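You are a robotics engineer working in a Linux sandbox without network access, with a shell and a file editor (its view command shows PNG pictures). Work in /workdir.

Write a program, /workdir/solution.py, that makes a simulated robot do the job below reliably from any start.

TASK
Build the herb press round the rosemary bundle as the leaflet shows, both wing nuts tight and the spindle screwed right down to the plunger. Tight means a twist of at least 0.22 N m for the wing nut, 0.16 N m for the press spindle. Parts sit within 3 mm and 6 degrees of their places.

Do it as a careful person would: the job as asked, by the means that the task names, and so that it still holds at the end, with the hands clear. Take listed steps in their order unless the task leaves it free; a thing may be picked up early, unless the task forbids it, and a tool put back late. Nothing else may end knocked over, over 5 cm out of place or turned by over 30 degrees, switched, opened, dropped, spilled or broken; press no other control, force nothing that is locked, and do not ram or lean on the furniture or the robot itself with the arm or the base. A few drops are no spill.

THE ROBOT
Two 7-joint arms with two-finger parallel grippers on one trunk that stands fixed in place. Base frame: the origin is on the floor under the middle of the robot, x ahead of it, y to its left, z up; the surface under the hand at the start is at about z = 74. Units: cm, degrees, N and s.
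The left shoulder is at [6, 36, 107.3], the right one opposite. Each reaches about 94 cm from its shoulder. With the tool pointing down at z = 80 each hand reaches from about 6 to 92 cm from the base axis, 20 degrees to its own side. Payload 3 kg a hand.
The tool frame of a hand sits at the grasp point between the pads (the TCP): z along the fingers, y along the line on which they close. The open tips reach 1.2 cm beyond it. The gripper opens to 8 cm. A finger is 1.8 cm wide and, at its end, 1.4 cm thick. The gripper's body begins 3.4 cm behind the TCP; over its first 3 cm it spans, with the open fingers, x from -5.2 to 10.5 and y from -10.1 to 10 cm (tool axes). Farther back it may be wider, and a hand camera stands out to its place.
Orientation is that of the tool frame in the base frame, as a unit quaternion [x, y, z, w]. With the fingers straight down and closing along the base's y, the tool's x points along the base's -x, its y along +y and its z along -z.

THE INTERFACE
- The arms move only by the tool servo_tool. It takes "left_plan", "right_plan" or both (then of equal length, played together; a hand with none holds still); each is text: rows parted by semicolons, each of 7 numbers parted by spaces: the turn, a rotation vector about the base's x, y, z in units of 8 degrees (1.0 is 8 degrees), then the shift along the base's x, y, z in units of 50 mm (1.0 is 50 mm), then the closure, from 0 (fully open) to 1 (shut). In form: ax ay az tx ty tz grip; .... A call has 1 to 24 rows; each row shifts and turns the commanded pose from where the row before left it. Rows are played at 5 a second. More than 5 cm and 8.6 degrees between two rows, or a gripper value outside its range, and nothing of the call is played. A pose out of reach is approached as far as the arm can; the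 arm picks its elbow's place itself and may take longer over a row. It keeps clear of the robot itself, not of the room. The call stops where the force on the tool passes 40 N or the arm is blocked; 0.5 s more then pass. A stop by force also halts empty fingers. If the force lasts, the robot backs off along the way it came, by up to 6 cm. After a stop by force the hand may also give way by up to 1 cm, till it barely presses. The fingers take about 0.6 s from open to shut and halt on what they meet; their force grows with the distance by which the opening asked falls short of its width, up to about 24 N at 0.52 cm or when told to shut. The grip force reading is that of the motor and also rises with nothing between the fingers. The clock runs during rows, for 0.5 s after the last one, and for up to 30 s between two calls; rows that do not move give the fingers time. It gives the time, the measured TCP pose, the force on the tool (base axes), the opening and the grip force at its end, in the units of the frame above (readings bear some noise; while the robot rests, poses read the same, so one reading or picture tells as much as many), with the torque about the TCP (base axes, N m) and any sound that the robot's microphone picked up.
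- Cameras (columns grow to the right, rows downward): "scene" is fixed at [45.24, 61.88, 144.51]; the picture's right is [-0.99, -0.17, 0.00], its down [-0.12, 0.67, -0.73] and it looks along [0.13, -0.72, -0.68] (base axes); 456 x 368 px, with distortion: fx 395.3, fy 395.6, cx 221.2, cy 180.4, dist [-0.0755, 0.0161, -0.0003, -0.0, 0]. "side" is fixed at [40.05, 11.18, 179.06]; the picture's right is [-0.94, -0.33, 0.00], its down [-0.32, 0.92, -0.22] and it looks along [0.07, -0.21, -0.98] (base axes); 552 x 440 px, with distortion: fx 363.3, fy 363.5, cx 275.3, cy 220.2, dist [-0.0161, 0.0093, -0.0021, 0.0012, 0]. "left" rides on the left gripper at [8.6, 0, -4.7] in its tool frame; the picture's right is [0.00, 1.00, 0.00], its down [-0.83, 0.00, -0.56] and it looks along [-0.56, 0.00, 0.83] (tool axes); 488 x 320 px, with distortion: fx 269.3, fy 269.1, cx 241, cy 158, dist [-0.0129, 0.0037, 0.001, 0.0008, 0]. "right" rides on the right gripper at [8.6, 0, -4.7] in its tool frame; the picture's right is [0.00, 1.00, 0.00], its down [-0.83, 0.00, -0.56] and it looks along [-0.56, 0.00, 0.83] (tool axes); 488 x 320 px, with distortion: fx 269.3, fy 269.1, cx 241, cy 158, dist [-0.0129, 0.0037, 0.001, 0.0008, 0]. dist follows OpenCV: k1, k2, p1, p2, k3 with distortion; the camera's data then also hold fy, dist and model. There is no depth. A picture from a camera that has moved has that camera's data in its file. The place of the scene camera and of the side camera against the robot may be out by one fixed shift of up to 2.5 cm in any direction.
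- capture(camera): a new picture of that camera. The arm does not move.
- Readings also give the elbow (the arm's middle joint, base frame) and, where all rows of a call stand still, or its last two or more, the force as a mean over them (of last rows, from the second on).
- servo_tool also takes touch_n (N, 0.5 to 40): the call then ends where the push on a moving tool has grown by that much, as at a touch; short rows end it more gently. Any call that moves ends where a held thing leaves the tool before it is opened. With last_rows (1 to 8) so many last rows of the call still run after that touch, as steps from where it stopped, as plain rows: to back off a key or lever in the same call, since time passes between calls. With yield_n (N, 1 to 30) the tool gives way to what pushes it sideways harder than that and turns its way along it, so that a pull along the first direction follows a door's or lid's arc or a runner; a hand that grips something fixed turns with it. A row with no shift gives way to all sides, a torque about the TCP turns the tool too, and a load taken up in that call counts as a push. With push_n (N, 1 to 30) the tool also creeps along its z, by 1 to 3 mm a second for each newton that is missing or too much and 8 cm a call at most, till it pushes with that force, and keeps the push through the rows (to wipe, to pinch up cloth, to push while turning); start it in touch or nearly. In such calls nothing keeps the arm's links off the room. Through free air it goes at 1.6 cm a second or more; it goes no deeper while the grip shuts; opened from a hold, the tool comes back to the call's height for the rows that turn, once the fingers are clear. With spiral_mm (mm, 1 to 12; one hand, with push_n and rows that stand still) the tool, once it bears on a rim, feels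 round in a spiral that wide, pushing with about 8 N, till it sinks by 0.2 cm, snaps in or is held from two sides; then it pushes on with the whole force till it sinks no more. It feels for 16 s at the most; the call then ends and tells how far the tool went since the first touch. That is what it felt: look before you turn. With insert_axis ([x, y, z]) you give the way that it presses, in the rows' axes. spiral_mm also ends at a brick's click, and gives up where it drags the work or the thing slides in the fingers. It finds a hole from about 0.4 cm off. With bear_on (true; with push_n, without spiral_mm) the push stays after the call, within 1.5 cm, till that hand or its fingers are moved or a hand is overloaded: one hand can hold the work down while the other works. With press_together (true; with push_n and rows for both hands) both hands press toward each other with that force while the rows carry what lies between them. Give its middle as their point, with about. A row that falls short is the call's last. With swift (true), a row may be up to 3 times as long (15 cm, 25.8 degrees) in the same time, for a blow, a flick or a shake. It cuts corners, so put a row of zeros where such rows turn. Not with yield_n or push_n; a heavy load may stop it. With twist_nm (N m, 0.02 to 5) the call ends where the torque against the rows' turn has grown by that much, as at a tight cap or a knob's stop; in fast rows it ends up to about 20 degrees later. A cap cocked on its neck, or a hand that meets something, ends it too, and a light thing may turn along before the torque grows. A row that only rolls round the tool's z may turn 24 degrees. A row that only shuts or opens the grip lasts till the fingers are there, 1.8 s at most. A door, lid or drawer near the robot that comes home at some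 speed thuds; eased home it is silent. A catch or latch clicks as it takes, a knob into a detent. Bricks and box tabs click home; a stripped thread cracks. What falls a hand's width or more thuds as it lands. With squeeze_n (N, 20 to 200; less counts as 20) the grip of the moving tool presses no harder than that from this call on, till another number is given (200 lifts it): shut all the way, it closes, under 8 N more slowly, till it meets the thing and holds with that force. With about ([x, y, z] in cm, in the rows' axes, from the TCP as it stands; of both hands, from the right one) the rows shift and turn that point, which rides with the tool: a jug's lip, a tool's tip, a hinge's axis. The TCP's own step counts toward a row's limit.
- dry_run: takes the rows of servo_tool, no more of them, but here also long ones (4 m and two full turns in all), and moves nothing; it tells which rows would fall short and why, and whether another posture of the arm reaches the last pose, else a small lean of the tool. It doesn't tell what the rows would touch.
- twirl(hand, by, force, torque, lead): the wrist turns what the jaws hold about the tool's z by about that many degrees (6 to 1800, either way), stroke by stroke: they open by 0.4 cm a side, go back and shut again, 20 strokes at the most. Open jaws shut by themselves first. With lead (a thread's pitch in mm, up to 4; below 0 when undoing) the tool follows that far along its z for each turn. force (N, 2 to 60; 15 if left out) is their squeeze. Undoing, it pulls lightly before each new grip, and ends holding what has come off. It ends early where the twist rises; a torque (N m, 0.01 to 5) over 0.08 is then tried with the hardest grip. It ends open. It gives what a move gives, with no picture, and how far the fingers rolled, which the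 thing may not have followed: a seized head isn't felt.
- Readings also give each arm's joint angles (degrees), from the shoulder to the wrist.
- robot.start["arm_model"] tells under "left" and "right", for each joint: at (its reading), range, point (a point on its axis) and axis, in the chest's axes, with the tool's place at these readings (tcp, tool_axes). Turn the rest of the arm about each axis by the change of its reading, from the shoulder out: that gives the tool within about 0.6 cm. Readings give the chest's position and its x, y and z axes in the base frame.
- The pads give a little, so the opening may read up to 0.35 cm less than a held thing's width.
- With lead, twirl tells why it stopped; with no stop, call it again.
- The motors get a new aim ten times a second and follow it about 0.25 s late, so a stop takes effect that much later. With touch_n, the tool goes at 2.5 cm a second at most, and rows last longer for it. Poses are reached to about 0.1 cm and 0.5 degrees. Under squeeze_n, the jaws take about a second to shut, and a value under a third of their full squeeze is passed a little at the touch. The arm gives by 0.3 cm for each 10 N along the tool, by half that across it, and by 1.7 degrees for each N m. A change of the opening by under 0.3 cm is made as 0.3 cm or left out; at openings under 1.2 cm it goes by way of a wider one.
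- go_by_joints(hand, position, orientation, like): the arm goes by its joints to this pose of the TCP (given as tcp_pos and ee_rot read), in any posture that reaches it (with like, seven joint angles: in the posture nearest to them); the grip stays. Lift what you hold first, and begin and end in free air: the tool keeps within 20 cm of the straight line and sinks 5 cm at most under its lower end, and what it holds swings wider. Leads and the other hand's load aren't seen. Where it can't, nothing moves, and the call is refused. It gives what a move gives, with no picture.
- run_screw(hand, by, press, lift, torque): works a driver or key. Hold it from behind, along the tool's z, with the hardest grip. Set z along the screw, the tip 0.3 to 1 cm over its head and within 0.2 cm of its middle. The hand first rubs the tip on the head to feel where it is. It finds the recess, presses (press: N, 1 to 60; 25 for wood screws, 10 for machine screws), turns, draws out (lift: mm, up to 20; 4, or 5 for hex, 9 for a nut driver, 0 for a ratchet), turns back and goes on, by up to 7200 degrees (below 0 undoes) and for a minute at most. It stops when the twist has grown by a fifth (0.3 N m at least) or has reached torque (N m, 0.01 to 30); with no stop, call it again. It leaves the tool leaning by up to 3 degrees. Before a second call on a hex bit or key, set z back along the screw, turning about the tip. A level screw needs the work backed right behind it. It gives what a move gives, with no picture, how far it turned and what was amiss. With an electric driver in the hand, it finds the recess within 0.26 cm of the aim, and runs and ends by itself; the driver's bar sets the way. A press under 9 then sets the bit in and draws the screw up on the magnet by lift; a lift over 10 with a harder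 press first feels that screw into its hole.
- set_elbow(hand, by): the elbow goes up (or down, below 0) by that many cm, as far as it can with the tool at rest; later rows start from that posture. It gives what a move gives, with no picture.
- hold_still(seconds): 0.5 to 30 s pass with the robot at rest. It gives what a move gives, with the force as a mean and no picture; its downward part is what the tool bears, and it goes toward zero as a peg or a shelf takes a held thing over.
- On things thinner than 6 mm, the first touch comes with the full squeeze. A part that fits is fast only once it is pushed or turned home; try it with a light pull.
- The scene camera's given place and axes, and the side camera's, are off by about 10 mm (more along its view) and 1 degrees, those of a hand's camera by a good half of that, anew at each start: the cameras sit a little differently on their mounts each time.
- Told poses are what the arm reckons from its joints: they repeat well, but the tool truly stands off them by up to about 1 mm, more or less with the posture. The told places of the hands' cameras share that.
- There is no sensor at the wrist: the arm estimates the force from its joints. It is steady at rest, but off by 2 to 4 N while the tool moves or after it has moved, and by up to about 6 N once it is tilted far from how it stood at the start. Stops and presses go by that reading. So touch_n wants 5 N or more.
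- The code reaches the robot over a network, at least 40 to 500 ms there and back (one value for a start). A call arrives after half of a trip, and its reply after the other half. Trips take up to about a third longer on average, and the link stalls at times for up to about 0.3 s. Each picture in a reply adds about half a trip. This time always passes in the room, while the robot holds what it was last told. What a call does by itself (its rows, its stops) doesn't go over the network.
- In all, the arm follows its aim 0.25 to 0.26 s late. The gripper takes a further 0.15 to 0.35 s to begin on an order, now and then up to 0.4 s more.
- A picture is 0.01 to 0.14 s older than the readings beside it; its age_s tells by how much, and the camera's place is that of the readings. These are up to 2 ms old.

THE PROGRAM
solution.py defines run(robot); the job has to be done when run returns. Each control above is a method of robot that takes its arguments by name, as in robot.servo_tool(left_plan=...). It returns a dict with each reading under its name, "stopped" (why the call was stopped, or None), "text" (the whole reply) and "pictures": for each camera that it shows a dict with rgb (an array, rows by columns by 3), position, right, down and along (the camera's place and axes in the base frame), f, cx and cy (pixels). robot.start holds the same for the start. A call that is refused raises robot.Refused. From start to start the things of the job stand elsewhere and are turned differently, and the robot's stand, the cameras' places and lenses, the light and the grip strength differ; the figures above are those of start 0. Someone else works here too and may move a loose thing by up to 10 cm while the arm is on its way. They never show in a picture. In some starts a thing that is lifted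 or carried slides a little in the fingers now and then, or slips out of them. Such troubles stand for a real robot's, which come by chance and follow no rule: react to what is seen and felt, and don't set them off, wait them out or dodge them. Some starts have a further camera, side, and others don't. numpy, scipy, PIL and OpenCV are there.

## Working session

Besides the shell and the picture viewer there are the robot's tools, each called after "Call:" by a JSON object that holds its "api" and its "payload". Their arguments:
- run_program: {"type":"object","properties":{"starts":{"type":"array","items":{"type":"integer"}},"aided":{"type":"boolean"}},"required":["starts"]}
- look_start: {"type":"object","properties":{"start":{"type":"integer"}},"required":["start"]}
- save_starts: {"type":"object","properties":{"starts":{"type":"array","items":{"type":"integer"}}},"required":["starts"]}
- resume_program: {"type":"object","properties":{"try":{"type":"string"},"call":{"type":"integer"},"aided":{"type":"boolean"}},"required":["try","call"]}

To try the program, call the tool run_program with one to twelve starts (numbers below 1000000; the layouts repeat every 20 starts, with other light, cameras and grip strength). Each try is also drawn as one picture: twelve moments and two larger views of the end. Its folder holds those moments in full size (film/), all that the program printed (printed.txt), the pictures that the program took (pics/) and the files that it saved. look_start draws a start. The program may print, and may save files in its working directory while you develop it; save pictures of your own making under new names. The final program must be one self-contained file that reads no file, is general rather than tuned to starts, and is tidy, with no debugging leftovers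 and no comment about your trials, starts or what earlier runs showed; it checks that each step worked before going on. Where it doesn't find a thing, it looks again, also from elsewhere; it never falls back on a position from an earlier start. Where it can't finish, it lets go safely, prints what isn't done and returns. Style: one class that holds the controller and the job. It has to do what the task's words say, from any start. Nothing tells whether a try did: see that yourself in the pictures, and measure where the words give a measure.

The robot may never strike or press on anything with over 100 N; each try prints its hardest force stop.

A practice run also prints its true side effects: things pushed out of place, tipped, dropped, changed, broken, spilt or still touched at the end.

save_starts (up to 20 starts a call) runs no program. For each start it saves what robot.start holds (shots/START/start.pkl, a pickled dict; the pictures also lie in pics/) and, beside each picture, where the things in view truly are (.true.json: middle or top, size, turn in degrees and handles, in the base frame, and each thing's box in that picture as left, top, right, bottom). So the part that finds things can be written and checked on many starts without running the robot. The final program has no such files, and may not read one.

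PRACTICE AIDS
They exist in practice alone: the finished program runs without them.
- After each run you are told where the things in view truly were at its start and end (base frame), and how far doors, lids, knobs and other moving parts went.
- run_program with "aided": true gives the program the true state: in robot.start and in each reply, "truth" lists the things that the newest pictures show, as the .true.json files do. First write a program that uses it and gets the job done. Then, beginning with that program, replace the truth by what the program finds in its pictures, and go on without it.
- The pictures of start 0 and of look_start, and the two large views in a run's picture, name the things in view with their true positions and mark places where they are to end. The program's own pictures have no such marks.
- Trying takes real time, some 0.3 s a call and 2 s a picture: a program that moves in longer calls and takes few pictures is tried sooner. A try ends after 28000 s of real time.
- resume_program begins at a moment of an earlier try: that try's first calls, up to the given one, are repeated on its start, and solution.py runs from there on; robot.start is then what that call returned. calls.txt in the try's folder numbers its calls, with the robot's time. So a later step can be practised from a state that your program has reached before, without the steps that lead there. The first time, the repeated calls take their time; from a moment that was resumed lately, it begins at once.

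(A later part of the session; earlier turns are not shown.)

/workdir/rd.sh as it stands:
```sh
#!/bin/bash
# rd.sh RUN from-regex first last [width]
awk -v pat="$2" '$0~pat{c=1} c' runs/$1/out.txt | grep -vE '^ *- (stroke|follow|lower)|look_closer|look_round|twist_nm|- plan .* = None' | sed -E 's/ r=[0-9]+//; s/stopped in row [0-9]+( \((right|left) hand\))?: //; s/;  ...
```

Call:
{"api": "run_program", "payload": {"starts": [381,383,385,386,387,388,390,391,392,395,396,398], "aided": true}}

```text
start 381: the program ran to its end; ended at 1156 s after 588 calls; force stops 0; side effects: none; picture: runs/036_start381/film.png
truly, at the start (base frame, cm): press base middle [58.7, -4.3, 81.5], turned 26.0 degrees; drip pan middle [47.9, 17.8, 76.3], turned -179.0 degrees; drain disc middle [48.4, 32.4, 75.8], turned 139.0 degrees; sieve tube middle [69.6, 33.9, 77.8], turned 16.0 degrees; rosemary bundle middle [70.9, 23.9, 77.3], turned -93.0 degrees; red plunger middle [59.9, 18.6, 76.5], turned 42.0 degrees; wooden crossbar middle [51.7, -36.8, 75.7], turned -96.0 degrees; black sleeve middle [67.5, -26.9, 80.3], turned -91.0 degrees; black sleeve middle [67.3, -33.9, 80.3], turned -91.0 degrees; wing nut middle [58.9, -24.6, 75.6], turned -85.0 degrees; wing nut middle [60.7, -37.1, 75.6], turned -37.0 degrees; press spindle middle [71.1, -41.0, 76.4], turned 0.0 degrees; parts board middle [58.7, 31.5, 74.4], turned -94.0 degrees; parts board middle [60.3, -35.7, 76.1], turned -91.0 degrees
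truly, at the end (base frame, cm): press base middle [58.7, -4.3, 81.5], turned 26.0 degrees; drip pan middle [58.8, -4.3, 77.2], turned 92.0 degrees; drain disc middle [58.8, -4.4, 77.0], turned -179.0 degrees; sieve tube middle [58.8, -4.4, 80.2], turned 49.0 degrees; rosemary bundle middle [58.9, -4.3, 79.7], turned -51.0 degrees; red plunger middle [58.8, -4.4, 83.9], turned 14.0 degrees; wooden crossbar middle [58.8, -4.3, 87.5], turned -154.0 degrees; black sleeve middle [51.8, -7.8, 81.1], turned -85.0 degrees; black sleeve middle [65.7, -0.9, 81.1], turned -86.0 degrees; wing nut middle [51.7, -7.8, 89.1], turned 79.0 degrees; wing nut middle [65.7, -0.8, 89.1], turned 90.0 degrees; press spindle middle [58.8, -4.3, 89.8], turned 60.0 degrees; parts board middle [60.3, -36.3, 76.1], turned -91.0 degrees; parts board middle [58.7, 31.5, 74.4], turned -94.0 degrees; folded teal t-shirt middle [65.3, 69.6, 76.9], turned -89.0 degrees; folded grey t-shirt middle [67.0, 70.1, 74.9], turned -91.0 degrees
The press is built, with both wing nuts and the spindle tight.
t 1156.1 real 3929 MB 292

start 383: the program ran to its end; ended at 1021 s after 548 calls; force stops 0; side effects: none; picture: runs/036_start383/film.png
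truly, at the start (base frame, cm): press base middle [76.7, 2.9, 81.5], turned -10.0 degrees; drip pan middle [59.7, 23.2, 76.4], turned 114.0 degrees; drain disc middle [86.0, 33.1, 75.8], turned 88.0 degrees; sieve tube middle [75.1, 42.2, 77.8], turned 31.0 degrees; rosemary bundle middle [76.0, 29.1, 77.3], turned -55.0 degrees; red plunger middle [75.8, 19.2, 76.5], turned 97.0 degrees; wooden crossbar middle [69.4, -38.9, 75.7], turned -58.0 degrees; black sleeve middle [81.0, -17.8, 80.3], turned -92.0 degrees; black sleeve middle [80.7, -24.8, 80.3], turned -92.0 degrees; wing nut middle [70.1, -13.3, 75.6], turned -171.0 degrees; wing nut middle [72.8, -22.9, 75.6], turned -155.0 degrees; press spindle middle [85.0, -28.8, 76.4], turned 89.0 degrees; parts board middle [73.6, -26.5, 76.1], turned -92.0 degrees; parts board middle [74.7, 31.9, 74.4], turned -96.0 degrees
truly, at the end (base frame, cm): press base middle [67.9, -0.2, 81.5], turned -22.0 degrees; drip pan middle [67.9, -0.2, 77.2], turned 120.0 degrees; drain disc middle [68.0, -0.2, 77.0], turned -161.0 degrees; sieve tube middle [67.9, -0.2, 80.2], turned 15.0 degrees; rosemary bundle middle [67.9, -0.2, 79.7], turned -70.0 degrees; red plunger middle [67.9, -0.1, 83.9], turned 77.0 degrees; wooden crossbar middle [67.8, -0.2, 87.5], turned -22.0 degrees; black sleeve middle [60.6, 2.7, 81.1], turned -102.0 degrees; black sleeve middle [75.1, -3.2, 81.1], turned -89.0 degrees; wing nut middle [75.1, -3.1, 89.1], turned -91.0 degrees; wing nut middle [60.6, 2.7, 89.1], turned -70.0 degrees; press spindle middle [67.8, -0.2, 89.8], turned -34.0 degrees; parts board middle [74.7, 31.9, 74.4], turned -96.0 degrees
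The press is built, with both wing nuts and the spindle tight.
t 1020.9 real 3844 MB 287

start 385: the program ran to its end; ended at 1087 s after 577 calls; force stops 0; side effects: none; picture: runs/036_start385/film.png
truly, at the start (base frame, cm): press base middle [58.5, -14.3, 81.5], turned 140.0 degrees; drip pan middle [47.6, 12.4, 76.4], turned 35.0 degrees; drain disc middle [54.7, 24.3, 75.8], turned -149.0 degrees; sieve tube middle [64.5, 20.7, 77.8], turned -66.0 degrees; rosemary bundle middle [61.5, 13.8, 77.3], turned -102.0 degrees; red plunger middle [62.0, 4.2, 76.5], turned 59.0 degrees; wooden crossbar middle [47.7, -45.8, 75.7], turned 88.0 degrees; black sleeve middle [67.1, -32.7, 80.3], turned -87.0 degrees; black sleeve middle [67.5, -39.7, 80.3], turned -87.0 degrees; wing nut middle [54.7, -39.6, 75.6], turned -101.0 degrees; wing nut middle [58.1, -41.8, 75.9], turned -87.0 degrees; press spindle middle [65.9, -56.1, 76.0], turned -27.0 degrees; parts board middle [60.7, -42.1, 76.1], turned -87.0 degrees; parts board middle [58.8, 15.4, 74.4], turned -102.0 degrees
truly, at the end (base frame, cm): press base middle [58.5, -14.3, 81.5], turned 140.0 degrees; drip pan middle [58.4, -14.2, 77.2], turned 30.0 degrees; drain disc middle [58.4, -14.2, 77.0], turned -171.0 degrees; sieve tube middle [58.4, -14.2, 80.2], turned -80.0 degrees; rosemary bundle middle [58.4, -14.2, 79.7], turned -117.0 degrees; red plunger middle [58.4, -14.2, 83.9], turned 64.0 degrees; wooden crossbar middle [58.4, -14.2, 87.5], turned 140.0 degrees; black sleeve middle [52.5, -9.3, 81.1], turned -93.0 degrees; black sleeve middle [64.4, -19.4, 81.1], turned -92.0 degrees; wing nut middle [52.5, -9.3, 89.1], turned -81.0 degrees; wing nut middle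 [64.4, -19.3, 89.1], turned 87.0 degrees; press spindle middle [58.4, -14.2, 89.8], turned -41.0 degrees; parts board middle [60.7, -42.1, 76.1], turned -87.0 degrees; folded teal t-shirt middle [65.4, 59.6, 76.9], turned -89.0 degrees; folded grey t-shirt middle [67.1, 60.1, 74.9], turned -91.0 degrees
The press is built, with both wing nuts and the spindle tight.
t 1086.5 real 3689 MB 323

start 386: the program ran to its end; ended at 1033 s after 500 calls; force stops 0; side effects: none; picture: runs/036_start386/film.png
truly, at the start (base frame, cm): press base middle [71.8, -2.2, 81.5], turned 108.0 degrees; drip pan middle [57.2, 23.2, 76.4], turned 96.0 degrees; drain disc middle [53.4, 40.1, 75.7], turned -138.0 degrees; sieve tube middle [54.3, 12.6, 77.5], turned -79.0 degrees; rosemary bundle middle [79.1, 30.3, 77.3], turned 176.0 degrees; red plunger middle [79.1, 19.4, 76.5], turned -163.0 degrees; wooden crossbar middle [59.4, -37.8, 75.7], turned 115.0 degrees; black sleeve middle [75.5, -22.1, 80.3], turned -80.0 degrees; black sleeve middle [76.7, -29.0, 80.3], turned -80.0 degrees; wing nut middle [62.1, -22.3, 75.6], turned -58.0 degrees; wing nut middle [67.6, -32.1, 75.9], turned -80.0 degrees; press spindle middle [69.8, -40.8, 76.4], turned 114.0 degrees; parts board middle [69.1, 26.7, 74.4], turned -89.0 degrees; parts board middle [70.2, -32.2, 76.1], turned -80.0 degrees
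truly, at the end (base frame, cm): press base middle [71.8, -2.2, 81.5], turned 108.0 degrees; drip pan middle [71.8, -2.2, 77.2], turned 110.0 degrees; drain disc middle [71.7, -2.2, 77.0], turned -143.0 degrees; sieve tube middle [71.7, -2.2, 80.2], turned -107.0 degrees; rosemary bundle middle [71.8, -2.2, 79.7], turned -156.0 degrees; red plunger middle [71.8, -2.2, 83.9], turned -151.0 degrees; wooden crossbar middle [71.8, -2.3, 87.5], turned 108.0 degrees; black sleeve middle [69.3, 5.2, 81.1], turned -82.0 degrees; black sleeve middle [74.3, -9.6, 81.1], turned -82.0 degrees; wing nut middle [69.4, 5.2, 89.1], turned 118.0 degrees; wing nut middle [74.2, -9.6, 89.1], turned -101.0 degrees; press spindle middle [71.8, -2.3, 89.8], turned 123.0 degrees; parts board middle [70.4, -32.2, 76.1], turned -80.0 degrees; parts board middle [69.1, 26.7, 74.4], turned -89.0 degrees
The press is built, with both wing nuts and the spindle tight.
t 1033.3 real 3812 MB 281

start 387: the program ran to its end; ended at 1082 s after 594 calls; force stops 1, the hardest at 40 N; side effects: none; picture: runs/036_start387/film.png
truly, at the start (base frame, cm): press base middle [70.0, 1.5, 81.5], turned -156.0 degrees; drip pan middle [57.9, 27.9, 76.4], turned 33.0 degrees; drain disc middle [77.0, 35.9, 75.8], turned 119.0 degrees; sieve tube middle [83.6, 24.0, 77.8], turned 109.0 degrees; rosemary bundle middle [73.5, 24.4, 77.3], turned 87.0 degrees; red plunger middle [74.2, 18.5, 76.5], turned -91.0 degrees; wooden crossbar middle [59.4, -30.6, 75.7], turned 98.0 degrees; black sleeve middle [76.9, -16.3, 80.3], turned -84.0 degrees; black sleeve middle [77.7, -23.2, 80.3], turned -84.0 degrees; wing nut middle [65.5, -12.7, 75.6], turned -63.0 degrees; wing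 nut middle [68.6, -18.9, 75.6], turned 124.0 degrees; press spindle middle [76.8, -37.0, 76.4], turned 126.0 degrees; parts board middle [71.3, 27.5, 74.4], turned -91.0 degrees; parts board middle [70.9, -25.9, 76.1], turned -84.0 degrees
truly, at the end (base frame, cm): press base middle [63.4, 3.8, 81.5], turned -146.0 degrees; drip pan middle [63.4, 3.9, 77.2], turned -63.0 degrees; drain disc middle [63.4, 3.9, 77.0], turned 180.0 degrees; sieve tube middle [63.5, 3.9, 80.2], turned 63.0 degrees; rosemary bundle middle [63.5, 4.0, 79.7], turned 123.0 degrees; red plunger middle [63.4, 3.9, 83.9], turned -129.0 degrees; wooden crossbar middle [63.4, 3.8, 87.5], turned 34.0 degrees; black sleeve middle [69.9, 8.1, 81.1], turned -92.0 degrees; black sleeve middle [56.9, -0.5, 81.1], turned -81.0 degrees; wing nut middle [56.9, -0.5, 89.1], turned 109.0 degrees; wing nut middle [69.9, 8.1, 89.1], turned -80.0 degrees; press spindle middle [63.4, 3.8, 89.8], turned 92.0 degrees; parts board middle [71.3, 27.6, 74.4], turned -91.0 degrees
The press is built, with both wing nuts and the spindle tight.
t 1082.4 real 3744 MB 286

start 388: the program ran to its end; ended at 926 s after 508 calls; force stops 0; side effects: none; picture: runs/036_start388/film.png
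truly, at the start (base frame, cm): press base middle [62.9, -7.2, 81.5], turned 143.0 degrees; drip pan middle [61.3, 20.4, 76.4], turned 158.0 degrees; drain disc middle [74.8, 29.7, 75.8], turned -2.0 degrees; sieve tube middle [53.6, 35.9, 77.8], turned 94.0 degrees; rosemary bundle middle [71.6, 17.5, 77.3], turned 15.0 degrees; red plunger middle [64.8, 9.4, 76.5], turned -8.0 degrees; wooden crossbar middle [80.1, -42.0, 75.7], turned -69.0 degrees; black sleeve middle [70.8, -30.0, 80.3], turned -84.0 degrees; black sleeve middle [71.6, -36.9, 80.3], turned -84.0 degrees; wing nut middle [51.6, -31.6, 75.6], turned -86.0 degrees; wing nut middle [61.1, -46.4, 75.6], turned 7.0 degrees; press spindle middle [71.0, -49.5, 76.4], turned 127.0 degrees; parts board middle [64.9, -39.7, 76.1], turned -84.0 degrees; parts board middle [64.6, 22.2, 74.4], turned -100.0 degrees
truly, at the end (base frame, cm): press base middle [62.9, -7.2, 81.5], turned 142.0 degrees; drip pan middle [63.0, -7.1, 77.2], turned 168.0 degrees; drain disc middle [63.0, -7.2, 77.0], turned -15.0 degrees; sieve tube middle [63.0, -7.1, 80.2], turned 60.0 degrees; rosemary bundle middle [63.0, -7.1, 79.7], turned -1.0 degrees; red plunger middle [63.0, -7.1, 83.9], turned -38.0 degrees; wooden crossbar middle [63.0, -7.2, 87.5], turned -38.0 degrees; black sleeve middle [69.1, -11.9, 81.1], turned -76.0 degrees; black sleeve middle [56.8, -2.4, 81.1], turned -76.0 degrees; wing nut middle [56.7, -2.4, 89.1], turned -52.0 degrees; wing nut middle [69.1, -11.9, 89.1], turned -90.0 degrees; press spindle middle [63.0, -7.2, 89.8], turned 89.0 degrees; parts board middle [64.9, -39.7, 76.1], turned -84.0 degrees; folded teal t-shirt middle [70.3, 64.6, 76.9], turned -89.0 degrees; folded grey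 t-shirt middle [72.0, 65.1, 74.9], turned -91.0 degrees; parts board middle [64.6, 22.2, 74.4], turned -100.0 degrees
The press is built, with both wing nuts and the spindle tight.
t 925.8 real 3487 MB 307

start 390: the program ran to its end; ended at 1266 s after 669 calls; force stops 0; side effects: none; picture: runs/036_start390/film.png
truly, at the start (base frame, cm): press base middle [81.1, -12.4, 81.5], turned -16.0 degrees; drip pan middle [60.4, 3.5, 76.4], turned -9.0 degrees; drain disc middle [82.7, 23.8, 75.8], turned -108.0 degrees; sieve tube middle [72.2, 26.2, 77.8], turned -169.0 degrees; rosemary bundle middle [77.7, 9.7, 77.3], turned 92.0 degrees; red plunger middle [84.1, 4.2, 76.5], turned 149.0 degrees; wooden crossbar middle [65.9, -38.3, 75.7], turned -89.0 degrees; black sleeve middle [83.8, -30.1, 80.3], turned -89.0 degrees; black sleeve middle [83.9, -37.1, 80.3], turned -89.0 degrees; wing nut middle [79.1, -31.2, 75.6], turned -142.0 degrees; wing nut middle [78.3, -35.7, 75.6], turned 174.0 degrees; press spindle middle [85.4, -43.0, 76.4], turned 143.0 degrees; parts board middle [76.9, -39.2, 76.1], turned -89.0 degrees; parts board middle [72.8, 13.5, 74.4], turned -93.0 degrees
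truly, at the end (base frame, cm): press base middle [65.3, -14.5, 81.5], turned -32.0 degrees; drip pan middle [65.3, -14.5, 77.2], turned 35.0 degrees; drain disc middle [65.3, -14.5, 77.0], turned -112.0 degrees; sieve tube middle [65.2, -14.5, 80.2], turned 167.0 degrees; rosemary bundle middle [65.3, -14.5, 79.7], turned 72.0 degrees; red plunger middle [65.1, -14.6, 83.9], turned -179.0 degrees; wooden crossbar middle [65.3, -14.5, 87.5], turned -31.0 degrees; black sleeve middle [72.0, -18.5, 81.1], turned -89.0 degrees; black sleeve middle [58.7, -10.4, 81.1], turned -89.0 degrees; wing nut middle [72.0, -18.6, 89.1], turned 109.0 degrees; wing nut middle [58.7, -10.4, 89.1], turned -91.0 degrees; press spindle middle [65.3, -14.5, 89.8], turned 179.0 degrees; parts board middle [77.3, -39.3, 76.1], turned -90.0 degrees
The press is built, with both wing nuts and the spindle tight.
t 1265.7 real 4103 MB 334

start 391: the program ran to its end; ended at 1972 s after 907 calls; force stops 0; side effects: none; picture: runs/036_start391/film.png
truly, at the start (base frame, cm): press base middle [63.8, 2.8, 81.5], turned -89.0 degrees; drip pan middle [45.0, 26.7, 76.4], turned -115.0 degrees; drain disc middle [60.0, 26.6, 75.8], turned -75.0 degrees; sieve tube middle [66.2, 45.3, 77.8], turned 89.0 degrees; rosemary bundle middle [69.1, 28.7, 77.3], turned -15.0 degrees; red plunger middle [72.6, 17.8, 76.2], turned 137.0 degrees; wooden crossbar middle [46.9, -37.0, 75.7], turned 130.0 degrees; black sleeve middle [65.8, -20.6, 80.3], turned -87.0 degrees; black sleeve middle [66.2, -27.6, 80.3], turned -87.0 degrees; wing nut middle [53.6, -23.5, 75.6], turned 167.0 degrees; wing nut middle [59.4, -30.7, 75.6], turned 148.0 degrees; press spindle middle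 [69.7, -35.3, 76.4], turned 118.0 degrees; parts board middle [57.7, 32.8, 74.4], turned -92.0 degrees; parts board middle [59.4, -30.0, 76.1], turned -87.0 degrees; leaflet middle [90.8, -8.4, 87.3], turned -88.0 degrees
truly, at the end (base frame, cm): press base middle [63.8, 2.8, 81.5], turned -89.0 degrees; drip pan middle [63.8, 2.8, 77.2], turned -127.0 degrees; drain disc middle [63.9, 2.9, 77.0], turned -106.0 degrees; sieve tube middle [63.9, 2.9, 80.2], turned 77.0 degrees; rosemary bundle middle [63.9, 2.8, 79.7], turned -11.0 degrees; red plunger middle [63.9, 2.9, 83.9], turned 96.0 degrees; wooden crossbar middle [63.8, 2.7, 87.5], turned 91.0 degrees; black sleeve middle [64.0, -5.0, 81.1], turned -80.0 degrees; black sleeve middle [63.7, 10.6, 81.1], turned -90.0 degrees; wing nut middle [54.2, -23.6, 75.6], turned 167.0 degrees; wing nut middle [63.9, -5.0, 89.1], turned 102.0 degrees; press spindle middle [70.3, -35.2, 76.4], turned 118.0 degrees; parts board middle [57.7, 32.8, 74.4], turned -92.0 degrees; parts board middle [60.0, -30.1, 76.1], turned -86.0 degrees; folded teal t-shirt middle [65.3, 74.6, 76.9], turned -89.0 degrees; folded grey t-shirt middle [67.0, 75.1, 74.9], turned -91.0 degrees
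Stopped: no hand can get at the nut.
Not fitted: nut, nut, spindle.
t 1972.3 real 4657 MB 627

start 392: the program ran to its end; ended at 967 s after 515 calls; force stops 0; side effects: none; picture: runs/036_start392/film.png
truly, at the start (base frame, cm): press base middle [70.9, -12.3, 81.5], turned 165.0 degrees; drip pan middle [55.3, 11.2, 76.4], turned 95.0 degrees; drain disc middle [72.6, 30.0, 75.8], turned 137.0 degrees; sieve tube middle [66.2, 5.9, 77.8], turned -154.0 degrees; rosemary bundle middle [76.9, 19.2, 77.3], turned 71.0 degrees; red plunger middle [84.5, 13.7, 76.5], turned 76.0 degrees; wooden crossbar middle [59.9, -41.8, 75.7], turned -95.0 degrees; black sleeve middle [78.5, -35.4, 80.3], turned -95.0 degrees; black sleeve middle [77.9, -42.4, 80.3], turned -95.0 degrees; wing nut middle [72.1, -36.6, 75.6], turned 16.0 degrees; wing nut middle [67.6, -47.8, 75.6], turned 135.0 degrees; press spindle middle [75.2, -57.7, 75.9], turned -90.0 degrees; parts board middle [70.7, -43.8, 76.1], turned -95.0 degrees; parts board middle [69.8, 18.5, 74.4], turned -84.0 degrees
truly, at the end (base frame, cm): press base middle [69.0, -10.2, 81.5], turned 157.0 degrees; drip pan middle [69.0, -10.1, 77.2], turned 125.0 degrees; drain disc middle [69.0, -10.1, 77.0], turned 139.0 degrees; sieve tube middle [69.1, -10.2, 80.2], turned -144.0 degrees; rosemary bundle middle [69.0, -10.2, 79.7], turned 63.0 degrees; red plunger middle [69.1, -10.3, 83.9], turned 36.0 degrees; wooden crossbar middle [69.1, -10.2, 87.5], turned -23.0 degrees; black sleeve middle [61.8, -7.2, 81.1], turned -98.0 degrees; black sleeve middle [76.2, -13.2, 81.1], turned -90.0 degrees; wing nut middle [61.8, -7.1, 89.1], turned 101.0 degrees; wing nut middle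 [76.2, -13.2, 89.1], turned 95.0 degrees; press spindle middle [69.1, -10.2, 89.8], turned -67.0 degrees; parts board middle [70.8, -43.7, 76.1], turned -95.0 degrees; folded teal t-shirt middle [75.3, 59.6, 76.9], turned -89.0 degrees; folded grey t-shirt middle [77.0, 60.1, 74.9], turned -91.0 degrees
The press is built, with both wing nuts and the spindle tight.
t 966.9 real 3409 MB 270

start 395: the program ran to its end; ended at 1253 s after 664 calls; force stops 0; side effects: none; picture: runs/036_start395/film.png
truly, at the start (base frame, cm): press base middle [70.5, 7.0, 81.5], turned -127.0 degrees; drip pan middle [61.1, 42.9, 76.4], turned 44.0 degrees; drain disc middle [77.2, 45.0, 75.8], turned 176.0 degrees; sieve tube middle [84.4, 43.8, 77.8], turned -7.0 degrees; rosemary bundle middle [86.2, 36.0, 77.3], turned 174.0 degrees; red plunger middle [87.4, 25.1, 76.5], turned -139.0 degrees; wooden crossbar middle [58.9, -25.3, 75.5], turned 79.0 degrees; black sleeve middle [83.8, -13.5, 80.3], turned -97.0 degrees; black sleeve middle [83.0, -20.4, 80.3], turned -97.0 degrees; wing nut middle [71.6, -13.7, 75.6], turned -180.0 degrees; wing nut middle [66.7, -19.1, 75.6], turned 83.0 degrees; press spindle middle [75.6, -33.8, 76.2], turned -81.0 degrees; parts board middle [75.8, -21.6, 76.1], turned -97.0 degrees; parts board middle [75.9, 37.5, 74.4], turned -93.0 degrees
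truly, at the end (base frame, cm): press base middle [63.4, 8.1, 81.5], turned -126.0 degrees; drip pan middle [63.4, 8.2, 77.2], turned -53.0 degrees; drain disc middle [63.4, 8.2, 77.0], turned 175.0 degrees; sieve tube middle [63.4, 8.1, 80.2], turned 2.0 degrees; rosemary bundle middle [63.4, 8.2, 79.7], turned -177.0 degrees; red plunger middle [63.4, 8.2, 83.9], turned -129.0 degrees; wooden crossbar middle [63.5, 8.1, 87.5], turned 54.0 degrees; black sleeve middle [58.8, 1.8, 81.1], turned -99.0 degrees; black sleeve middle [68.0, 14.4, 81.1], turned -98.0 degrees; wing nut middle [68.0, 14.4, 89.1], turned 135.0 degrees; wing nut middle [58.8, 1.8, 89.1], turned 99.0 degrees; press spindle middle [63.5, 8.1, 89.8], turned 129.0 degrees; parts board middle [75.9, 37.5, 74.4], turned -93.0 degrees
The press is built, with both wing nuts and the spindle tight.
t 1252.5 real 4032 MB 318

start 396: the program ran to its end; ended at 1161 s after 559 calls; force stops 1, the hardest at 40 N; side effects: none; picture: runs/036_start396/film.png
truly, at the start (base frame, cm): press base middle [68.8, 1.9, 81.5], turned -27.0 degrees; drip pan middle [59.2, 20.5, 76.4], turned -2.0 degrees; drain disc middle [55.7, 43.4, 75.8], turned 166.0 degrees; sieve tube middle [73.3, 43.8, 77.8], turned 30.0 degrees; rosemary bundle middle [70.6, 26.9, 77.3], turned -53.0 degrees; red plunger middle [74.7, 17.5, 76.2], turned -12.0 degrees; wooden crossbar middle [49.6, -16.2, 75.5], turned -97.0 degrees; black sleeve middle [72.6, -18.1, 80.3], turned -97.0 degrees; black sleeve middle [71.6, -25.0, 80.3], turned -97.0 degrees; wing nut middle [63.9, -18.2, 75.6], turned 70.0 degrees; wing nut middle [59.9, -32.0, 75.6], turned 118.0 degrees; press spindle middle [68.8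, -36.6, 76.4], turned 144.0 degrees; parts board middle [64.2, 32.9, 74.4], turned -94.0 degrees; parts board middle [64.4, -26.1, 76.1], turned -97.0 degrees
truly, at the end (base frame, cm): press base middle [68.8, 1.9, 81.5], turned -27.0 degrees; drip pan middle [68.7, 1.9, 77.2], turned -10.0 degrees; drain disc middle [68.7, 2.0, 77.0], turned 145.0 degrees; sieve tube middle [68.7, 2.0, 80.2], turned -1.0 degrees; rosemary bundle middle [68.8, 2.0, 79.7], turned -63.0 degrees; red plunger middle [68.7, 2.1, 83.9], turned 29.0 degrees; wooden crossbar middle [68.7, 1.9, 87.5], turned -27.0 degrees; black sleeve middle [61.8, 5.5, 81.1], turned -95.0 degrees; black sleeve middle [75.6, -1.7, 81.1], turned -103.0 degrees; wing nut middle [75.7, -1.7, 89.1], turned 101.0 degrees; wing nut middle [61.8, 5.4, 89.1], turned 98.0 degrees; press spindle middle [68.7, 1.9, 89.8], turned -116.0 degrees; parts board middle [64.2, 32.9, 74.4], turned -94.0 degrees; parts board middle [64.5, -25.9, 76.1], turned -98.0 degrees
The press is built, with both wing nuts and the spindle tight.
t 1160.4 real 3925 MB 303

start 398: the program ran to its end; ended at 1112 s after 557 calls; force stops 0; side effects: none; picture: runs/036_start398/film.png
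truly, at the start (base frame, cm): press base middle [68.6, -13.6, 81.5], turned 38.0 degrees; drip pan middle [76.0, 9.6, 76.4], turned 85.0 degrees; drain disc middle [53.7, 31.8, 75.8], turned -114.0 degrees; sieve tube middle [61.7, 27.4, 77.8], turned -172.0 degrees; rosemary bundle middle [63.6, 17.3, 77.3], turned -40.0 degrees; red plunger middle [66.2, 10.4, 76.5], turned -91.0 degrees; wooden crossbar middle [49.8, -47.7, 75.6], turned 106.0 degrees; black sleeve middle [72.2, -32.5, 80.3], turned -87.0 degrees; black sleeve middle [72.6, -39.4, 80.3], turned -87.0 degrees; wing nut middle [53.5, -29.4, 75.6], turned 161.0 degrees; wing nut middle [60.2, -40.0, 75.6], turned 105.0 degrees; press spindle middle [66.0, -50.1, 76.5], turned -94.0 degrees; parts board middle [65.7, -41.9, 76.1], turned -87.0 degrees; parts board middle [63.4, 19.5, 74.4], turned -91.0 degrees
truly, at the end (base frame, cm): press base middle [65.9, -11.5, 81.5], turned 37.0 degrees; drip pan middle [65.9, -11.4, 77.2], turned 123.0 degrees; drain disc middle [65.9, -11.4, 77.0], turned -45.0 degrees; sieve tube middle [65.9, -11.3, 80.2], turned 142.0 degrees; rosemary bundle middle [65.9, -11.4, 79.7], turned -77.0 degrees; red plunger middle [66.0, -11.3, 83.9], turned -128.0 degrees; wooden crossbar middle [65.9, -11.5, 87.5], turned 37.0 degrees; black sleeve middle [72.2, -6.9, 81.1], turned -87.0 degrees; black sleeve middle [59.7, -16.2, 81.1], turned -80.0 degrees; wing nut middle [59.7, -16.1, 89.1], turned -96.0 degrees; wing nut middle [72.2, -6.9, 89.1], turned -88.0 degrees; press spindle middle [65.9, -11.5, 89.8], turned -115.0 degrees; parts board middle [66.0, -41.6, 76.1], turned -87.0 degrees; folded teal t-shirt middle [70.3, 59.6, 76.9], turned -89.0 degrees
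The press is built, with both wing nuts and the spindle tight.
t 1112.4 real 3743 MB 310
```

```bash
cd /workdir && python an.py '036_*' | cut -c1-260; ./rd.sh 036_start391 '> install nut' 1 600 210 | grep -vE '^ *\. ' | head -90
```

```text
036_start381 
  disc t106 n49: el g >pan 
  tube t138 n69: g SLIP77 F g >disc 
  bundle t194 n102: F g >tube 
  crossbar t356 n193: MISS(nut) g >base F(nut) 
  nut t397 n218: el g >block g >base screw+ F 
  nut t606 n321: F g >block g >base SLIP362 p- F g m- sd >board m- MISS(nut) c- F g >block g >base screw+ F 
  spindle t975 n508: F g >crossbar g screw+ F 
  end 1156.1 real 3929 []
036_start383 
  base: F(nut) el el g 
  disc t147 n71: g >board g >pan 
  bundle t228 n128: F g >tube 
  nut t404 n238: g >board g >block el g >base screw+ F 
  nut t638 n358: F g >block g >base screw+ F 
  spindle t846 n463: F g >crossbar g screw+ F 
  end 1020.9 real 3844 []
036_start385 
  pan t36 n27: MISS(plunger) g >base F(plunger) el 
  disc t108 n54: g >pan SLIP65 p- F el 
  bundle t182 n94: g >tube el 
  plunger t231 n121: g >tube el 
  sleeve t263 n141: g >base el 
  sleeve t298 n162: g >base el 
  crossbar t332 n183: g >base el 
  nut t363 n204: F MISS(spindle) el g sd >board el c- F(spindle) el el el el el el el F el el el g >base el SLIP278 p- F g >base el screw+ F el 
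  nut t664 n364: F g >block el short391 g >base el screw+ F el 
  spindle t878 n474: g sd >board MISS(spindle) c- F el g >crossbar g screw+ F 
  end 1086.5 real 3689 []
036_start386 
  pan t43 n27: el g >base 
  tube t148 n68: F g >disc 
  bundle t195 n93: g >tube el g 
  nut t413 n213: F g >base screw+ F 
  nut t596 n297: F g >block g >base screw+ F 
  spindle t815 n400: F g >board g >crossbar el g screw+ F 
  end 1033.3 real 3812 []
036_start387 
  base: g el g 
  sleeve t326 n183: el g >base 
  nut t386 n223: F g >block g >base screw+ F 
  nut t581 n328: F FORCE343 g >board SLIP347 p- F g >board g >block el g >base SLIP407 p- F g >base screw+ F 
  spindle t896 n503: g sd >board g >crossbar g screw+ F 
  end 1082.4 real 3744 []
036_start388 
  pan t34 n27: g >base el 
  nut t314 n190: F g >block el g >base screw+ F 
  nut t519 n297: F g >block g >base screw+ F 
  spindle t725 n404: F g sd >board c- F g >crossbar g screw+ F 
  end 925.8 real 3487 []
036_start390 
  base: el g g 
  bundle t224 n118: F g >tube el g 
  sleeve t342 n186: g SLIP195 F MISS(spindle) F(spindle) g >base 
  crossbar t453 n247: g >base el SLIP259 p- F g >base 
  nut t513 n286: F g >board SLIP305 p- F g >block g >base screw+ F 
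  nut t786 n423: F g >board g >block g >base screw+ F 
  spindle t1031 n549: g- F g >board MISS(spindle) c- F g >crossbar g screw+ F 
  end 1265.7 real 4103 []
036_start391 
  pan t42 n27: el g >base 
  bundle t175 n87: g >tube g 
  nut t389 n206: F g >board el g >block i- p- F g >board g >block MISS(nut) F g >base screw+ F ROOM F WIDE MISS(spindle) el el c- g- F(spindle) el F WIDE WIDE el ROOM F ROOM F WIDE el WIDE el ROOM F ROOM F el el WIDE el WIDE el ROOM 
  RuntimeError: no hand can get at the nut 
  end 1972.3 real 4657 ['nut', 'nut', 'spindle']
036_start392 
  base: g el 
  nut t356 n206: F el g sd >board g >block el g >base screw+ F 
  nut t602 n334: F g >block el g >base screw+ F 
  spindle t805 n440: g >crossbar g screw+ F 
  end 966.9 real 3409 []
036_start395 
  base: el g el 
  bundle t200 n104: g >tube g g- F g- F g- F g- F g- F g- F g 
  nut t572 n323: F el g >block g >base screw+ F 
  nut t775 n426: F g >board el g >block el MISS(spindle) F(spindle) g >board g >base screw+ F 
  spindle t1072 n582: g >crossbar g screw+ F 
  end 1252.5 real 4032 []
036_start396 
  pan t43 n27: el g >base 
  bundle t174 n86: g >tube el 
  crossbar t334 n172: g sd >board c- F el g >base 
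  nut t415 n218: F g >block g >base screw+ F 
  nut t639 n323: F g >board FORCE357 g >block el g >base screw+ F 
  spindle t928 n458: F g sd >board g >crossbar g screw+ F 
  end 1160.4 real 3925 []
036_start398 
  base: g 
  bundle t194 n101: g >tube el 
  nut t374 n206: F g >board el g >block el MISS(spindle) F(spindle) g >base screw+ F 
  nut t640 n338: F g >board el g >block g >base screw+ F 
  spindle t902 n464: g sd >board g >crossbar g screw+ F 
  end 1112.4 real 3743 []
> install nut [59.45 -30.65 75.61] tilt 89.0 sc 0.79 ERR [0.05 0.05 0.01] ttilt 90 on base [-7.8 0.0 14.8] t=389.3 n=206
  > find nut [59.45 -30.65 75.61] tilt 89.0 sc 0.79 ERR [0.05 0.05 0.01] ttilt 90 t=389.3 n=206
  < find = True nut [59.47 -30.68 75.44] tilt 89.6 ERR [0.07 0.02 -0.16] ttilt 90
  - plan nut list44 = way(r [59.6 -30.4 76.0] lean 0 roll 7 str 46 glean -90 at [0.0 0.0 1.4] cost 2.6) 
  > grasp nut way(r [59.6 -30.4 76.0] lean 0 roll 7 str 46 glean -90 at [0.0 0.0 1.4] cost 2.6) t=402.4 n=214
    - confirm nut view58 = True nut [59.46 -30.69 75.43] tilt 89.4 ERR [0.06 0.01 -0.17] ttilt 90 rate 1.14
  < grasp = True 
  - measure_load view59 = True nut [59.45 -30.71 81.40] tilt 89.6 ERR [-0.05 -0.11 -0.20] ttilt 90 held [1.41 0.00 0.60] ax [-1.00 0.00 -0.00] 1.18 [0.82]
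  > put on right board [0.0 0.5 0.8] t=420.5 n=222
    - measure_load view60 = True nut [60.09 -30.04 78.41] tilt 89.7 ERR [0.09 -0.04 -0.19] ttilt 90 held [1.41 0.00 0.60] ax [-1.00 0.00 -0.00] 0.94 [0.7]
    > insert right [59.61 -30.02 76.54] on right board [0.0 0.5 0.8] [0.00 0.00 0.00] t=426.5 n=226
    < insert = True 
  < put = True 
  > let_go on right board [0.0 0.5 0.8] t=430.0 n=228
    - confirm nut view61 = True nut [60.01 -30.22 75.64] tilt 90.0 ERR [0.21 -0.12 0.04] ttilt 90 rate 0.96
  < let_go = None 
  - plan nut list45 = way(r [59.9 -30.2 76.3] lean 20 roll -88 str 42 glean 70 at [0.0 0.0 1.2] cost 2.9) 
  > grasp nut way(r [59.9 -30.2 76.3] lean 20 roll -88 str 42 glean 70 at [0.0 0.0 1.2] cost 2.9) t=434.8 n=234
    - confirm nut view62 = True nut [59.74 -30.08 75.64] tilt 90.0 ERR [-0.06 0.02 0.04] ttilt 90 rate 0.96
  < grasp = True 
  - measure_load view63 = True nut [59.69 -30.11 81.57] tilt 90.3 ERR [-0.11 0.09 0.07] ttilt 90 held [-0.95 -0.00 0.90] ax [0.94 -0.00 -0.34] 1.14 [0.72]
  > put on right board [7.3 2.3 4.3] t=457.9 n=244
    - measure_load view64 = True nut [62.28 -36.96 82.47] tilt 0.1 ERR [-0.02 0.04 0.27] ttilt 0 held [-0.95 -0.00 0.90] ax [0.94 -0.00 -0.34] 1.23 [0.89]
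    > insert right [62.27 -37.65 79.80] on right board [7.3 2.3 4.3] [0.00 0.00 0.00] t=466.9 n=249
    < insert = False 
  < put = False 
  > find nut [62.34 -37.13 79.49] tilt 0.0 sc 0.00 ERR [0.54 -3.03 3.19] ttilt 77 t=470.7 n=251
  < find = True nut [59.95 -33.44 75.47] tilt 88.5 ERR [0.05 0.06 -0.13] ttilt 90
  - plan nut list30 = way(r [59.9 -33.1 76.1] lean 1 roll 47 str 46 glean -90 at [0.0 0.0 1.4] cost 2.9) 
  > grasp nut way(r [59.9 -33.1 76.1] lean 1 roll 47 str 46 glean -90 at [0.0 0.0 1.4] cost 2.9) t=509.9 n=271
    - confirm nut view74 = True nut [59.96 -33.45 75.46] tilt 88.6 ERR [0.06 0.05 -0.14] ttilt 90 rate 1.06
  < grasp = True 
  - measure_load view75 = True nut [59.98 -33.47 81.38] tilt 88.4 ERR [-0.02 0.13 -0.22] ttilt 90 held [1.41 0.00 0.58] ax [-1.00 -0.00 -0.00] 1.20 []
  > put on right board [0.0 0.5 0.8] t=530.0 n=279
    - measure_load view76 = True nut [60.41 -30.17 78.46] tilt 90.0 ERR [0.01 0.03 -0.14] ttilt 92 held [1.41 0.00 0.58] ax [-1.00 -0.00 -0.00] 0.92 []
    > insert right [59.94 -30.11 76.52] on right board [0.0 0.5 0.8] [0.00 0.00 0.00] t=535.2 n=283
    < insert = True 
  < put = True 
  > let_go on right board [0.0 0.5 0.8] t=538.7 n=285
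    - confirm nut view77 = True nut [60.43 -30.34 75.64] tilt 90.0 ERR [0.13 -0.04 0.04] ttilt 90 rate 0.97
  < let_go = None 
  - plan nut list43 = way(r [60.3 -30.3 76.3] lean 20 roll -79 str 42 glean 70 at [0.0 0.0 1.2] cost 2.7) 
  > grasp nut way(r [60.3 -30.3 76.3] lean 20 roll -79 str 42 glean 70 at [0.0 0.0 1.2] cost 2.7) t=543.3 n=291
    - confirm nut view78 = True nut [60.12 -30.20 75.64] tilt 90.0 ERR [-0.18 0.10 0.04] ttilt 90 rate 0.98
  < grasp = True 
  - measure_load view79 = True nut [60.08 -30.20 81.61] tilt 90.4 ERR [-0.12 0.10 0.01] ttilt 90 held [-0.95 0.00 0.91] ax [0.94 -0.00 -0.34] 1.14 []
  > put on right board [7.3 2.3 4.3] t=565.1 n=300
    - measure_load view80 = True nut [62.70 -36.96 82.37] tilt 0.1 ERR [0.00 0.04 0.17] ttilt 0 held [-0.95 0.00 0.91] ax [0.94 -0.00 -0.34] 1.24 [0.34]
    > insert right [62.64 -37.63 79.80] on right board [7.3 2.3 4.3] [0.00 0.00 0.00] t=574.2 n=305
    < insert = True 
  < put = True 
  > let_go on right board [7.3 2.3 4.3] t=577.8 n=307
    MISSED view81 nut [53.59 -23.46 75.62] tilt 89.6 sc 0.00 ERR [-0.61 0.14 0.02] ttilt 90
    - confirm nut view81 = True nut [62.87 -36.85 79.38] tilt 0.0 ERR [0.07 0.25 -0.02] ttilt 0 rate 1.14
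  < let_go = None 
  > find nut [53.59 -23.46 75.62] tilt 89.6 sc 0.00 ERR [-0.61 0.14 0.02] ttilt 90 t=582.5 n=311
  < find = True nut [54.21 -23.62 75.43] tilt 88.9 ERR [0.01 -0.02 -0.17] ttilt 90
  - plan nut list48 = way(r [62.9 -36.8 79.8] lean 0 roll -70 str 49 glean 0 at [0.0 0.0 1.6] cost 0.4) 
  > grasp nut way(r [62.9 -36.8 79.8] lean 0 roll -70 str 49 glean 0 at [0.0 0.0 1.6] cost 0.4) t=594.6 n=319
    - confirm nut view85 = True nut [62.70 -37.04 79.38] tilt 0.0 ERR [-0.10 0.06 -0.02] ttilt 0 rate 1.08
  < grasp = True 
  - measure_load view86 = True nut [62.70 -37.06 85.34] tilt 0.4 ERR [-0.10 0.14 -0.16] ttilt 0 held [0.00 0.00 1.55] ax [-0.00 0.00 -1.00] 1.09 [0.95]
  > put on base [-7.8 0.0 14.8] t=610.0 n=326
    - measure_load view87 = True nut [64.26 -5.13 92.57] tilt 0.2 ERR [0.16 -0.13 -0.13] ttilt 1 held [0.00 0.00 1.55] ax [-0.00 0.00 -1.00] 1.19 []
    > insert right [64.08 -5.06 90.35] on base [-7.8 0.0 14.8] [0.00 0.00 0.00] t=618.0 n=330
    < insert = True 
  < put = True 
  > screw_down nut [64.08 -5.06 89.88] tilt 0.0 ERR [0.08 -0.06 -0.02] ttilt 0 on base [-7.8 0.0 14.8] t=622.1 n=332
  < screw_down = True nut [64.11 -5.08 89.06] tilt 0.0 sc 0.00 ERR [0.21 -0.08 -0.04] ttilt 0
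  > find nut [64.11 -5.08 89.06] tilt 0.0 sc 0.00 ERR [0.21 -0.08 -0.04] ttilt 0 t=749.3 n=386
  < find = True nut [60.53 2.00 76.01] tilt 135.0 ERR [-3.37 7.00 -13.09] ttilt 0
  > make_room nut [60.53 2.00 76.01] tilt 135.0 ERR [-3.37 7.00 -13.09] ttilt 0 t=793.5 n=404
  < make_room = None 
  > find nut [60.53 2.00 76.01] tilt 135.0 sc 0.00 ERR [-3.37 7.00 -13.09] ttilt 0 t=793.5 n=404
    > survey <bound method look of <<run_path>.HerbPress object at 0x7f9a6d4ac830>> t=897.4 n=442
      MISSED view126 spindle [69.78 -35.14 76.34] tilt 74.4 sc 0.00 ERR [-0.52 0.06 -0.06] ttilt 75
    < survey = list16 
  < find = True nut [73.54 -35.62 77.10] tilt 103.8 ERR [19.34 -12.02 1.50] ttilt 90
  - plan nut list12 = way(r [73.6 -36.0 76.7] lean 19 roll 87 str 61 glean -123 at [0.3 0.0 0.8] cost 8.8) 
  > grasp nut way(r [73.6 -36.0 76.7] lean 19 roll 87 str 61 glean -123 at [0.3 0.0 0.8] cost 8.8) t=974.5 n=479
    - confirm nut view134 = False nut [73.54 -35.62 77.10] tilt 103.8 ERR [19.34 -12.02 1.50] ttilt 90 rate 0.44
  < grasp = False 
  > find spindle [69.78 -35.14 76.34] tilt 74.4 sc 0.00 ERR [-0.52 0.06 -0.06] ttilt 75 t=982.6 n=481
  < find = True spindle [70.38 -35.23 76.28] tilt 75.0 ERR [0.08 -0.03 -0.12] ttilt 75
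  > find nut [73.54 -35.62 77.10] tilt 103.8 sc 0.00 ERR [19.34 -12.02 1.50] ttilt 90 t=999.4 n=489
    > survey <bound method look of <<run_path>.HerbPress object at 0x7f9a6d4ac830>> t=1046.9 n=507
    < survey = list16 
    > survey <bound method look of <<run_path>.HerbPress object at 0x7f9a6d4ac830>> t=1169.0 n=560
    < survey = list16 
  < find = True nut [67.92 1.63 77.48] tilt 91.4 ERR [4.02 6.63 -11.62] ttilt 0
```

```bash
cd /workdir && awk '/< screw_down = True/{c=1} c' runs/036_start391/out.txt | head -24 | cut -c1-230; cat t58.py; sed -n 20,60p lab2.py
```

```text
  < screw_down = True nut [64.11 -5.08 89.06] tilt 0.0 sc 0.00 ERR [0.21 -0.08 -0.04] ttilt 0 yaw -59/102
  > find nut [64.11 -5.08 89.06] tilt 0.0 sc 0.00 ERR [0.21 -0.08 -0.04] ttilt 0 yaw -59/102 t=749.3 n=386 r=2378
    > look_closer nut [64.11 -5.08 89.06] tilt 0.0 sc 0.00 ERR [0.21 -0.08 -0.04] ttilt 0 yaw -59/102 list14 t=749.3 n=386 r=2378
      > look_round [64.11 -5.08 89.06] 18.47 t=749.3 n=386 r=2378
      < look_round = list3 
      - follow_press list3 = None base [63.81 2.79 81.45] tilt 0.0 sc 1.02 ERR [0.01 -0.01 -0.05] ttilt 0 yaw 91/-89 fit 0.64 basescore 1.02
    < look_closer = nut [64.00 -4.96 88.86] tilt 0.5 sc 0.60 ERR [0.10 0.04 -0.24] ttilt 0 yaw 102/102 
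    > look_round [64.11 -5.08 76.00] 36 t=760.1 n=392 r=2402
    < look_round = list3 
    > look_closer nut [58.94 0.58 75.73] tilt 88.4 sc 0.44 ERR [-4.96 5.58 -13.37] ttilt 0 yaw 135/102 list14 t=775.7 n=398 r=2437
      > look_round [58.94 0.58 75.73] 18.47 t=775.7 n=398 r=2437
      < look_round = list3 
      - follow_press list3 = None base [63.80 2.81 81.44] tilt 0.0 sc 1.02 ERR [0.00 0.01 -0.06] ttilt 0 yaw 91/-89 fit 0.63 basescore 1.02
    < look_closer = nut [60.53 2.00 76.01] tilt 135.0 sc 0.75 ERR [-3.37 7.00 -13.09] ttilt 0 yaw 135/102 
  < find = True nut [60.53 2.00 76.01] tilt 135.0 sc 1.00 ERR [-3.37 7.00 -13.09] ttilt 0 yaw 135/102
  - plan nut [60.53 2.00 76.01] tilt 135.0 sc 1.00 ERR [-3.37 7.00 -13.09] ttilt 0 yaw 135/102 list0 = None 
  - plan nut [60.53 2.00 76.01] tilt 135.0 sc 1.00 ERR [-3.37 7.00 -13.09] ttilt 0 yaw 135/102 list0 = None 
  - plan nut [60.53 2.00 76.01] tilt 135.0 sc 1.00 ERR [-3.37 7.00 -13.09] ttilt 0 yaw 135/102 list0 = None 
  - plan nut [60.53 2.00 76.01] tilt 135.0 sc 1.00 ERR [-3.37 7.00 -13.09] ttilt 0 yaw 135/102 list0 = None 
  - plan nut [60.53 2.00 76.01] tilt 135.0 sc 1.00 ERR [-3.37 7.00 -13.09] ttilt 0 yaw 135/102 list0 = None 
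  - plan nut [60.53 2.00 76.01] tilt 135.0 sc 1.00 ERR [-3.37 7.00 -13.09] ttilt 0 yaw 135/102 list0 = None 
  - plan nut [60.53 2.00 76.01] tilt 135.0 sc 1.00 ERR [-3.37 7.00 -13.09] ttilt 0 yaw 135/102 list0 = None 
  - plan nut [60.53 2.00 76.01] tilt 135.0 sc 1.00 ERR [-3.37 7.00 -13.09] ttilt 0 yaw 135/102 list0 = None 
  - plan nut [60.53 2.00 76.01] tilt 135.0 sc 1.00 ERR [-3.37 7.00 -13.09] ttilt 0 yaw 135/102 list0 = None 
from lab2 import *
L=Log(sys.argv[1]); ims=[]; kinds=sys.argv[2].split(',')
for k in map(int,sys.argv[3:]):
    l=L.raw[k]; print(k,l['n'],[(t['name'][-7:],t['centre'],t['tilt'],t['yaw']) for t in l['truth'] if t['name'] in [TRUE[x] for x in kinds]])
    ps=L.parts(k); v=L.view(k)
    if l['held']:
        h=max([p for p in ps if p.kind==l['held'][0] and not p.mate],key=lambda p:centre(p)[2]); h.pose=v.tool@l['held'][1]
    ims.append(label(draw(v,[p for p in ps if p.kind in kinds],1,others=ps),k))
tile(ims,3,'a')
        if out and all(p.kind!='leaflet' for p in out): out.append(s.leaflet())
        return out
    def leaflet(s):
        c=s.d['leaflet']
        if isinstance(c,dict): return Record(**{**c,'solids':[Record(**x) for x in c['solids']]})
        f=c[c[:,2]<74.1]; a=unit(f[-1]-f[0]); yaw=bearing(a)-90; h=LEAFLET.height
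        card=solid("white",h*np.array([(0,0),(2*LEAFLET.slope,0),(LEAFLET.slope,1)]),-np.linalg.norm(f[-1]-f[0]),0,place=pose(turn=X*90),gap=1.0)
        return changed(make_part("leaflet",pose(f[0],Z*yaw),[card]),score=1.0)
    def truth(s,k,kind,near):
        l=[t for t in s.raw[k]['truth'] or [] if t['name']==TRUE[kind]]
        return min(l,key=lambda t:np.linalg.norm(np.subtract(t['centre'],near))) if l else None
    def press(s,k):
        class R: start={'left_tcp_pos':[45,48,104],'right_tcp_pos':[45,-48,104],'left_ee_rot':[0,1,0,0],'right_ee_rot':[0,1,0,0],'text':''}
        p=HerbPress(R()); p.parts=s.parts(k); p.mounts=s.d['mounts']; p.in_reach=lambda *a:True; p.working=s.raw[k]['hand']
        return p
def draw(v,parts,sc=2,crop=None,pad=10,size=None,others=None):
    im=cv2.resize((255*(v.rgb[:,:,::-1]/255.)**0.75).astype(np.uint8),None,fx=sc,fy=sc,interpolation=cv2.INTER_CUBIC); U=[]
    for p in parts:
        e=visible_edges(v,p,parts if others is None else others)
        if not len(e[0]): continue
        m=match_edges(v,p.pose,*e,1)
        if crop is None or p is crop: U.append(m.pixels)
        for u,o,w in zip(m.pixels,m.offset,m.met):
            cv2.circle(im,tuple(np.round(((u+.5)*sc-.5)*4).astype(int)),4,(0,255,0) if w>0.3 else (0,0,255),-1,cv2.LINE_AA,2)
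    if crop is not None and U:
        U=np.vstack(U); c=(U.min(0)+U.max(0))/2; r=(U.max(0)-U.min(0)).max()/2+pad
        im=cv2.getRectSubPix(im,(int(2*r*sc),)*2,tuple(c*sc))
    if size: im=cv2.resize(im,(size,size),interpolation=cv2.INTER_AREA)
    return im[::-1,::-1].copy()
def tile(ims,cols,name):
    h,w=max(i.shape[0] for i in ims),max(i.shape[1] for i in ims)
    ims=[np.pad(i,((0,h-i.shape[0]),(0,w-i.shape[1]),(0,0))) for i in ims]
    while len(ims)%cols: ims.append(np.zeros_like(ims[0]))
    cv2.imwrite(f'/workdir/v/{name}.png',np.vstack([np.hstack(ims[i:i+cols]) for i in range(0,len(ims),cols)]))
def label(im,t): return cv2.putText(im,str(t),(4,16),0,0.55,(0,255,255),1,cv2.LINE_AA)
import re
def closer_calls(L,kind):
    """(start n, guess centre, view numbers, result line) of each look_closer."""
    lines=open(L.dir+'/out.txt').read().split('\n'); out=[]
    for i,l in enumerate(lines):
        m=re.search(r'> look_closer '+kind+r' \[(\S+) (\S+) (\S+)\].* n=(\d+)',l)
```

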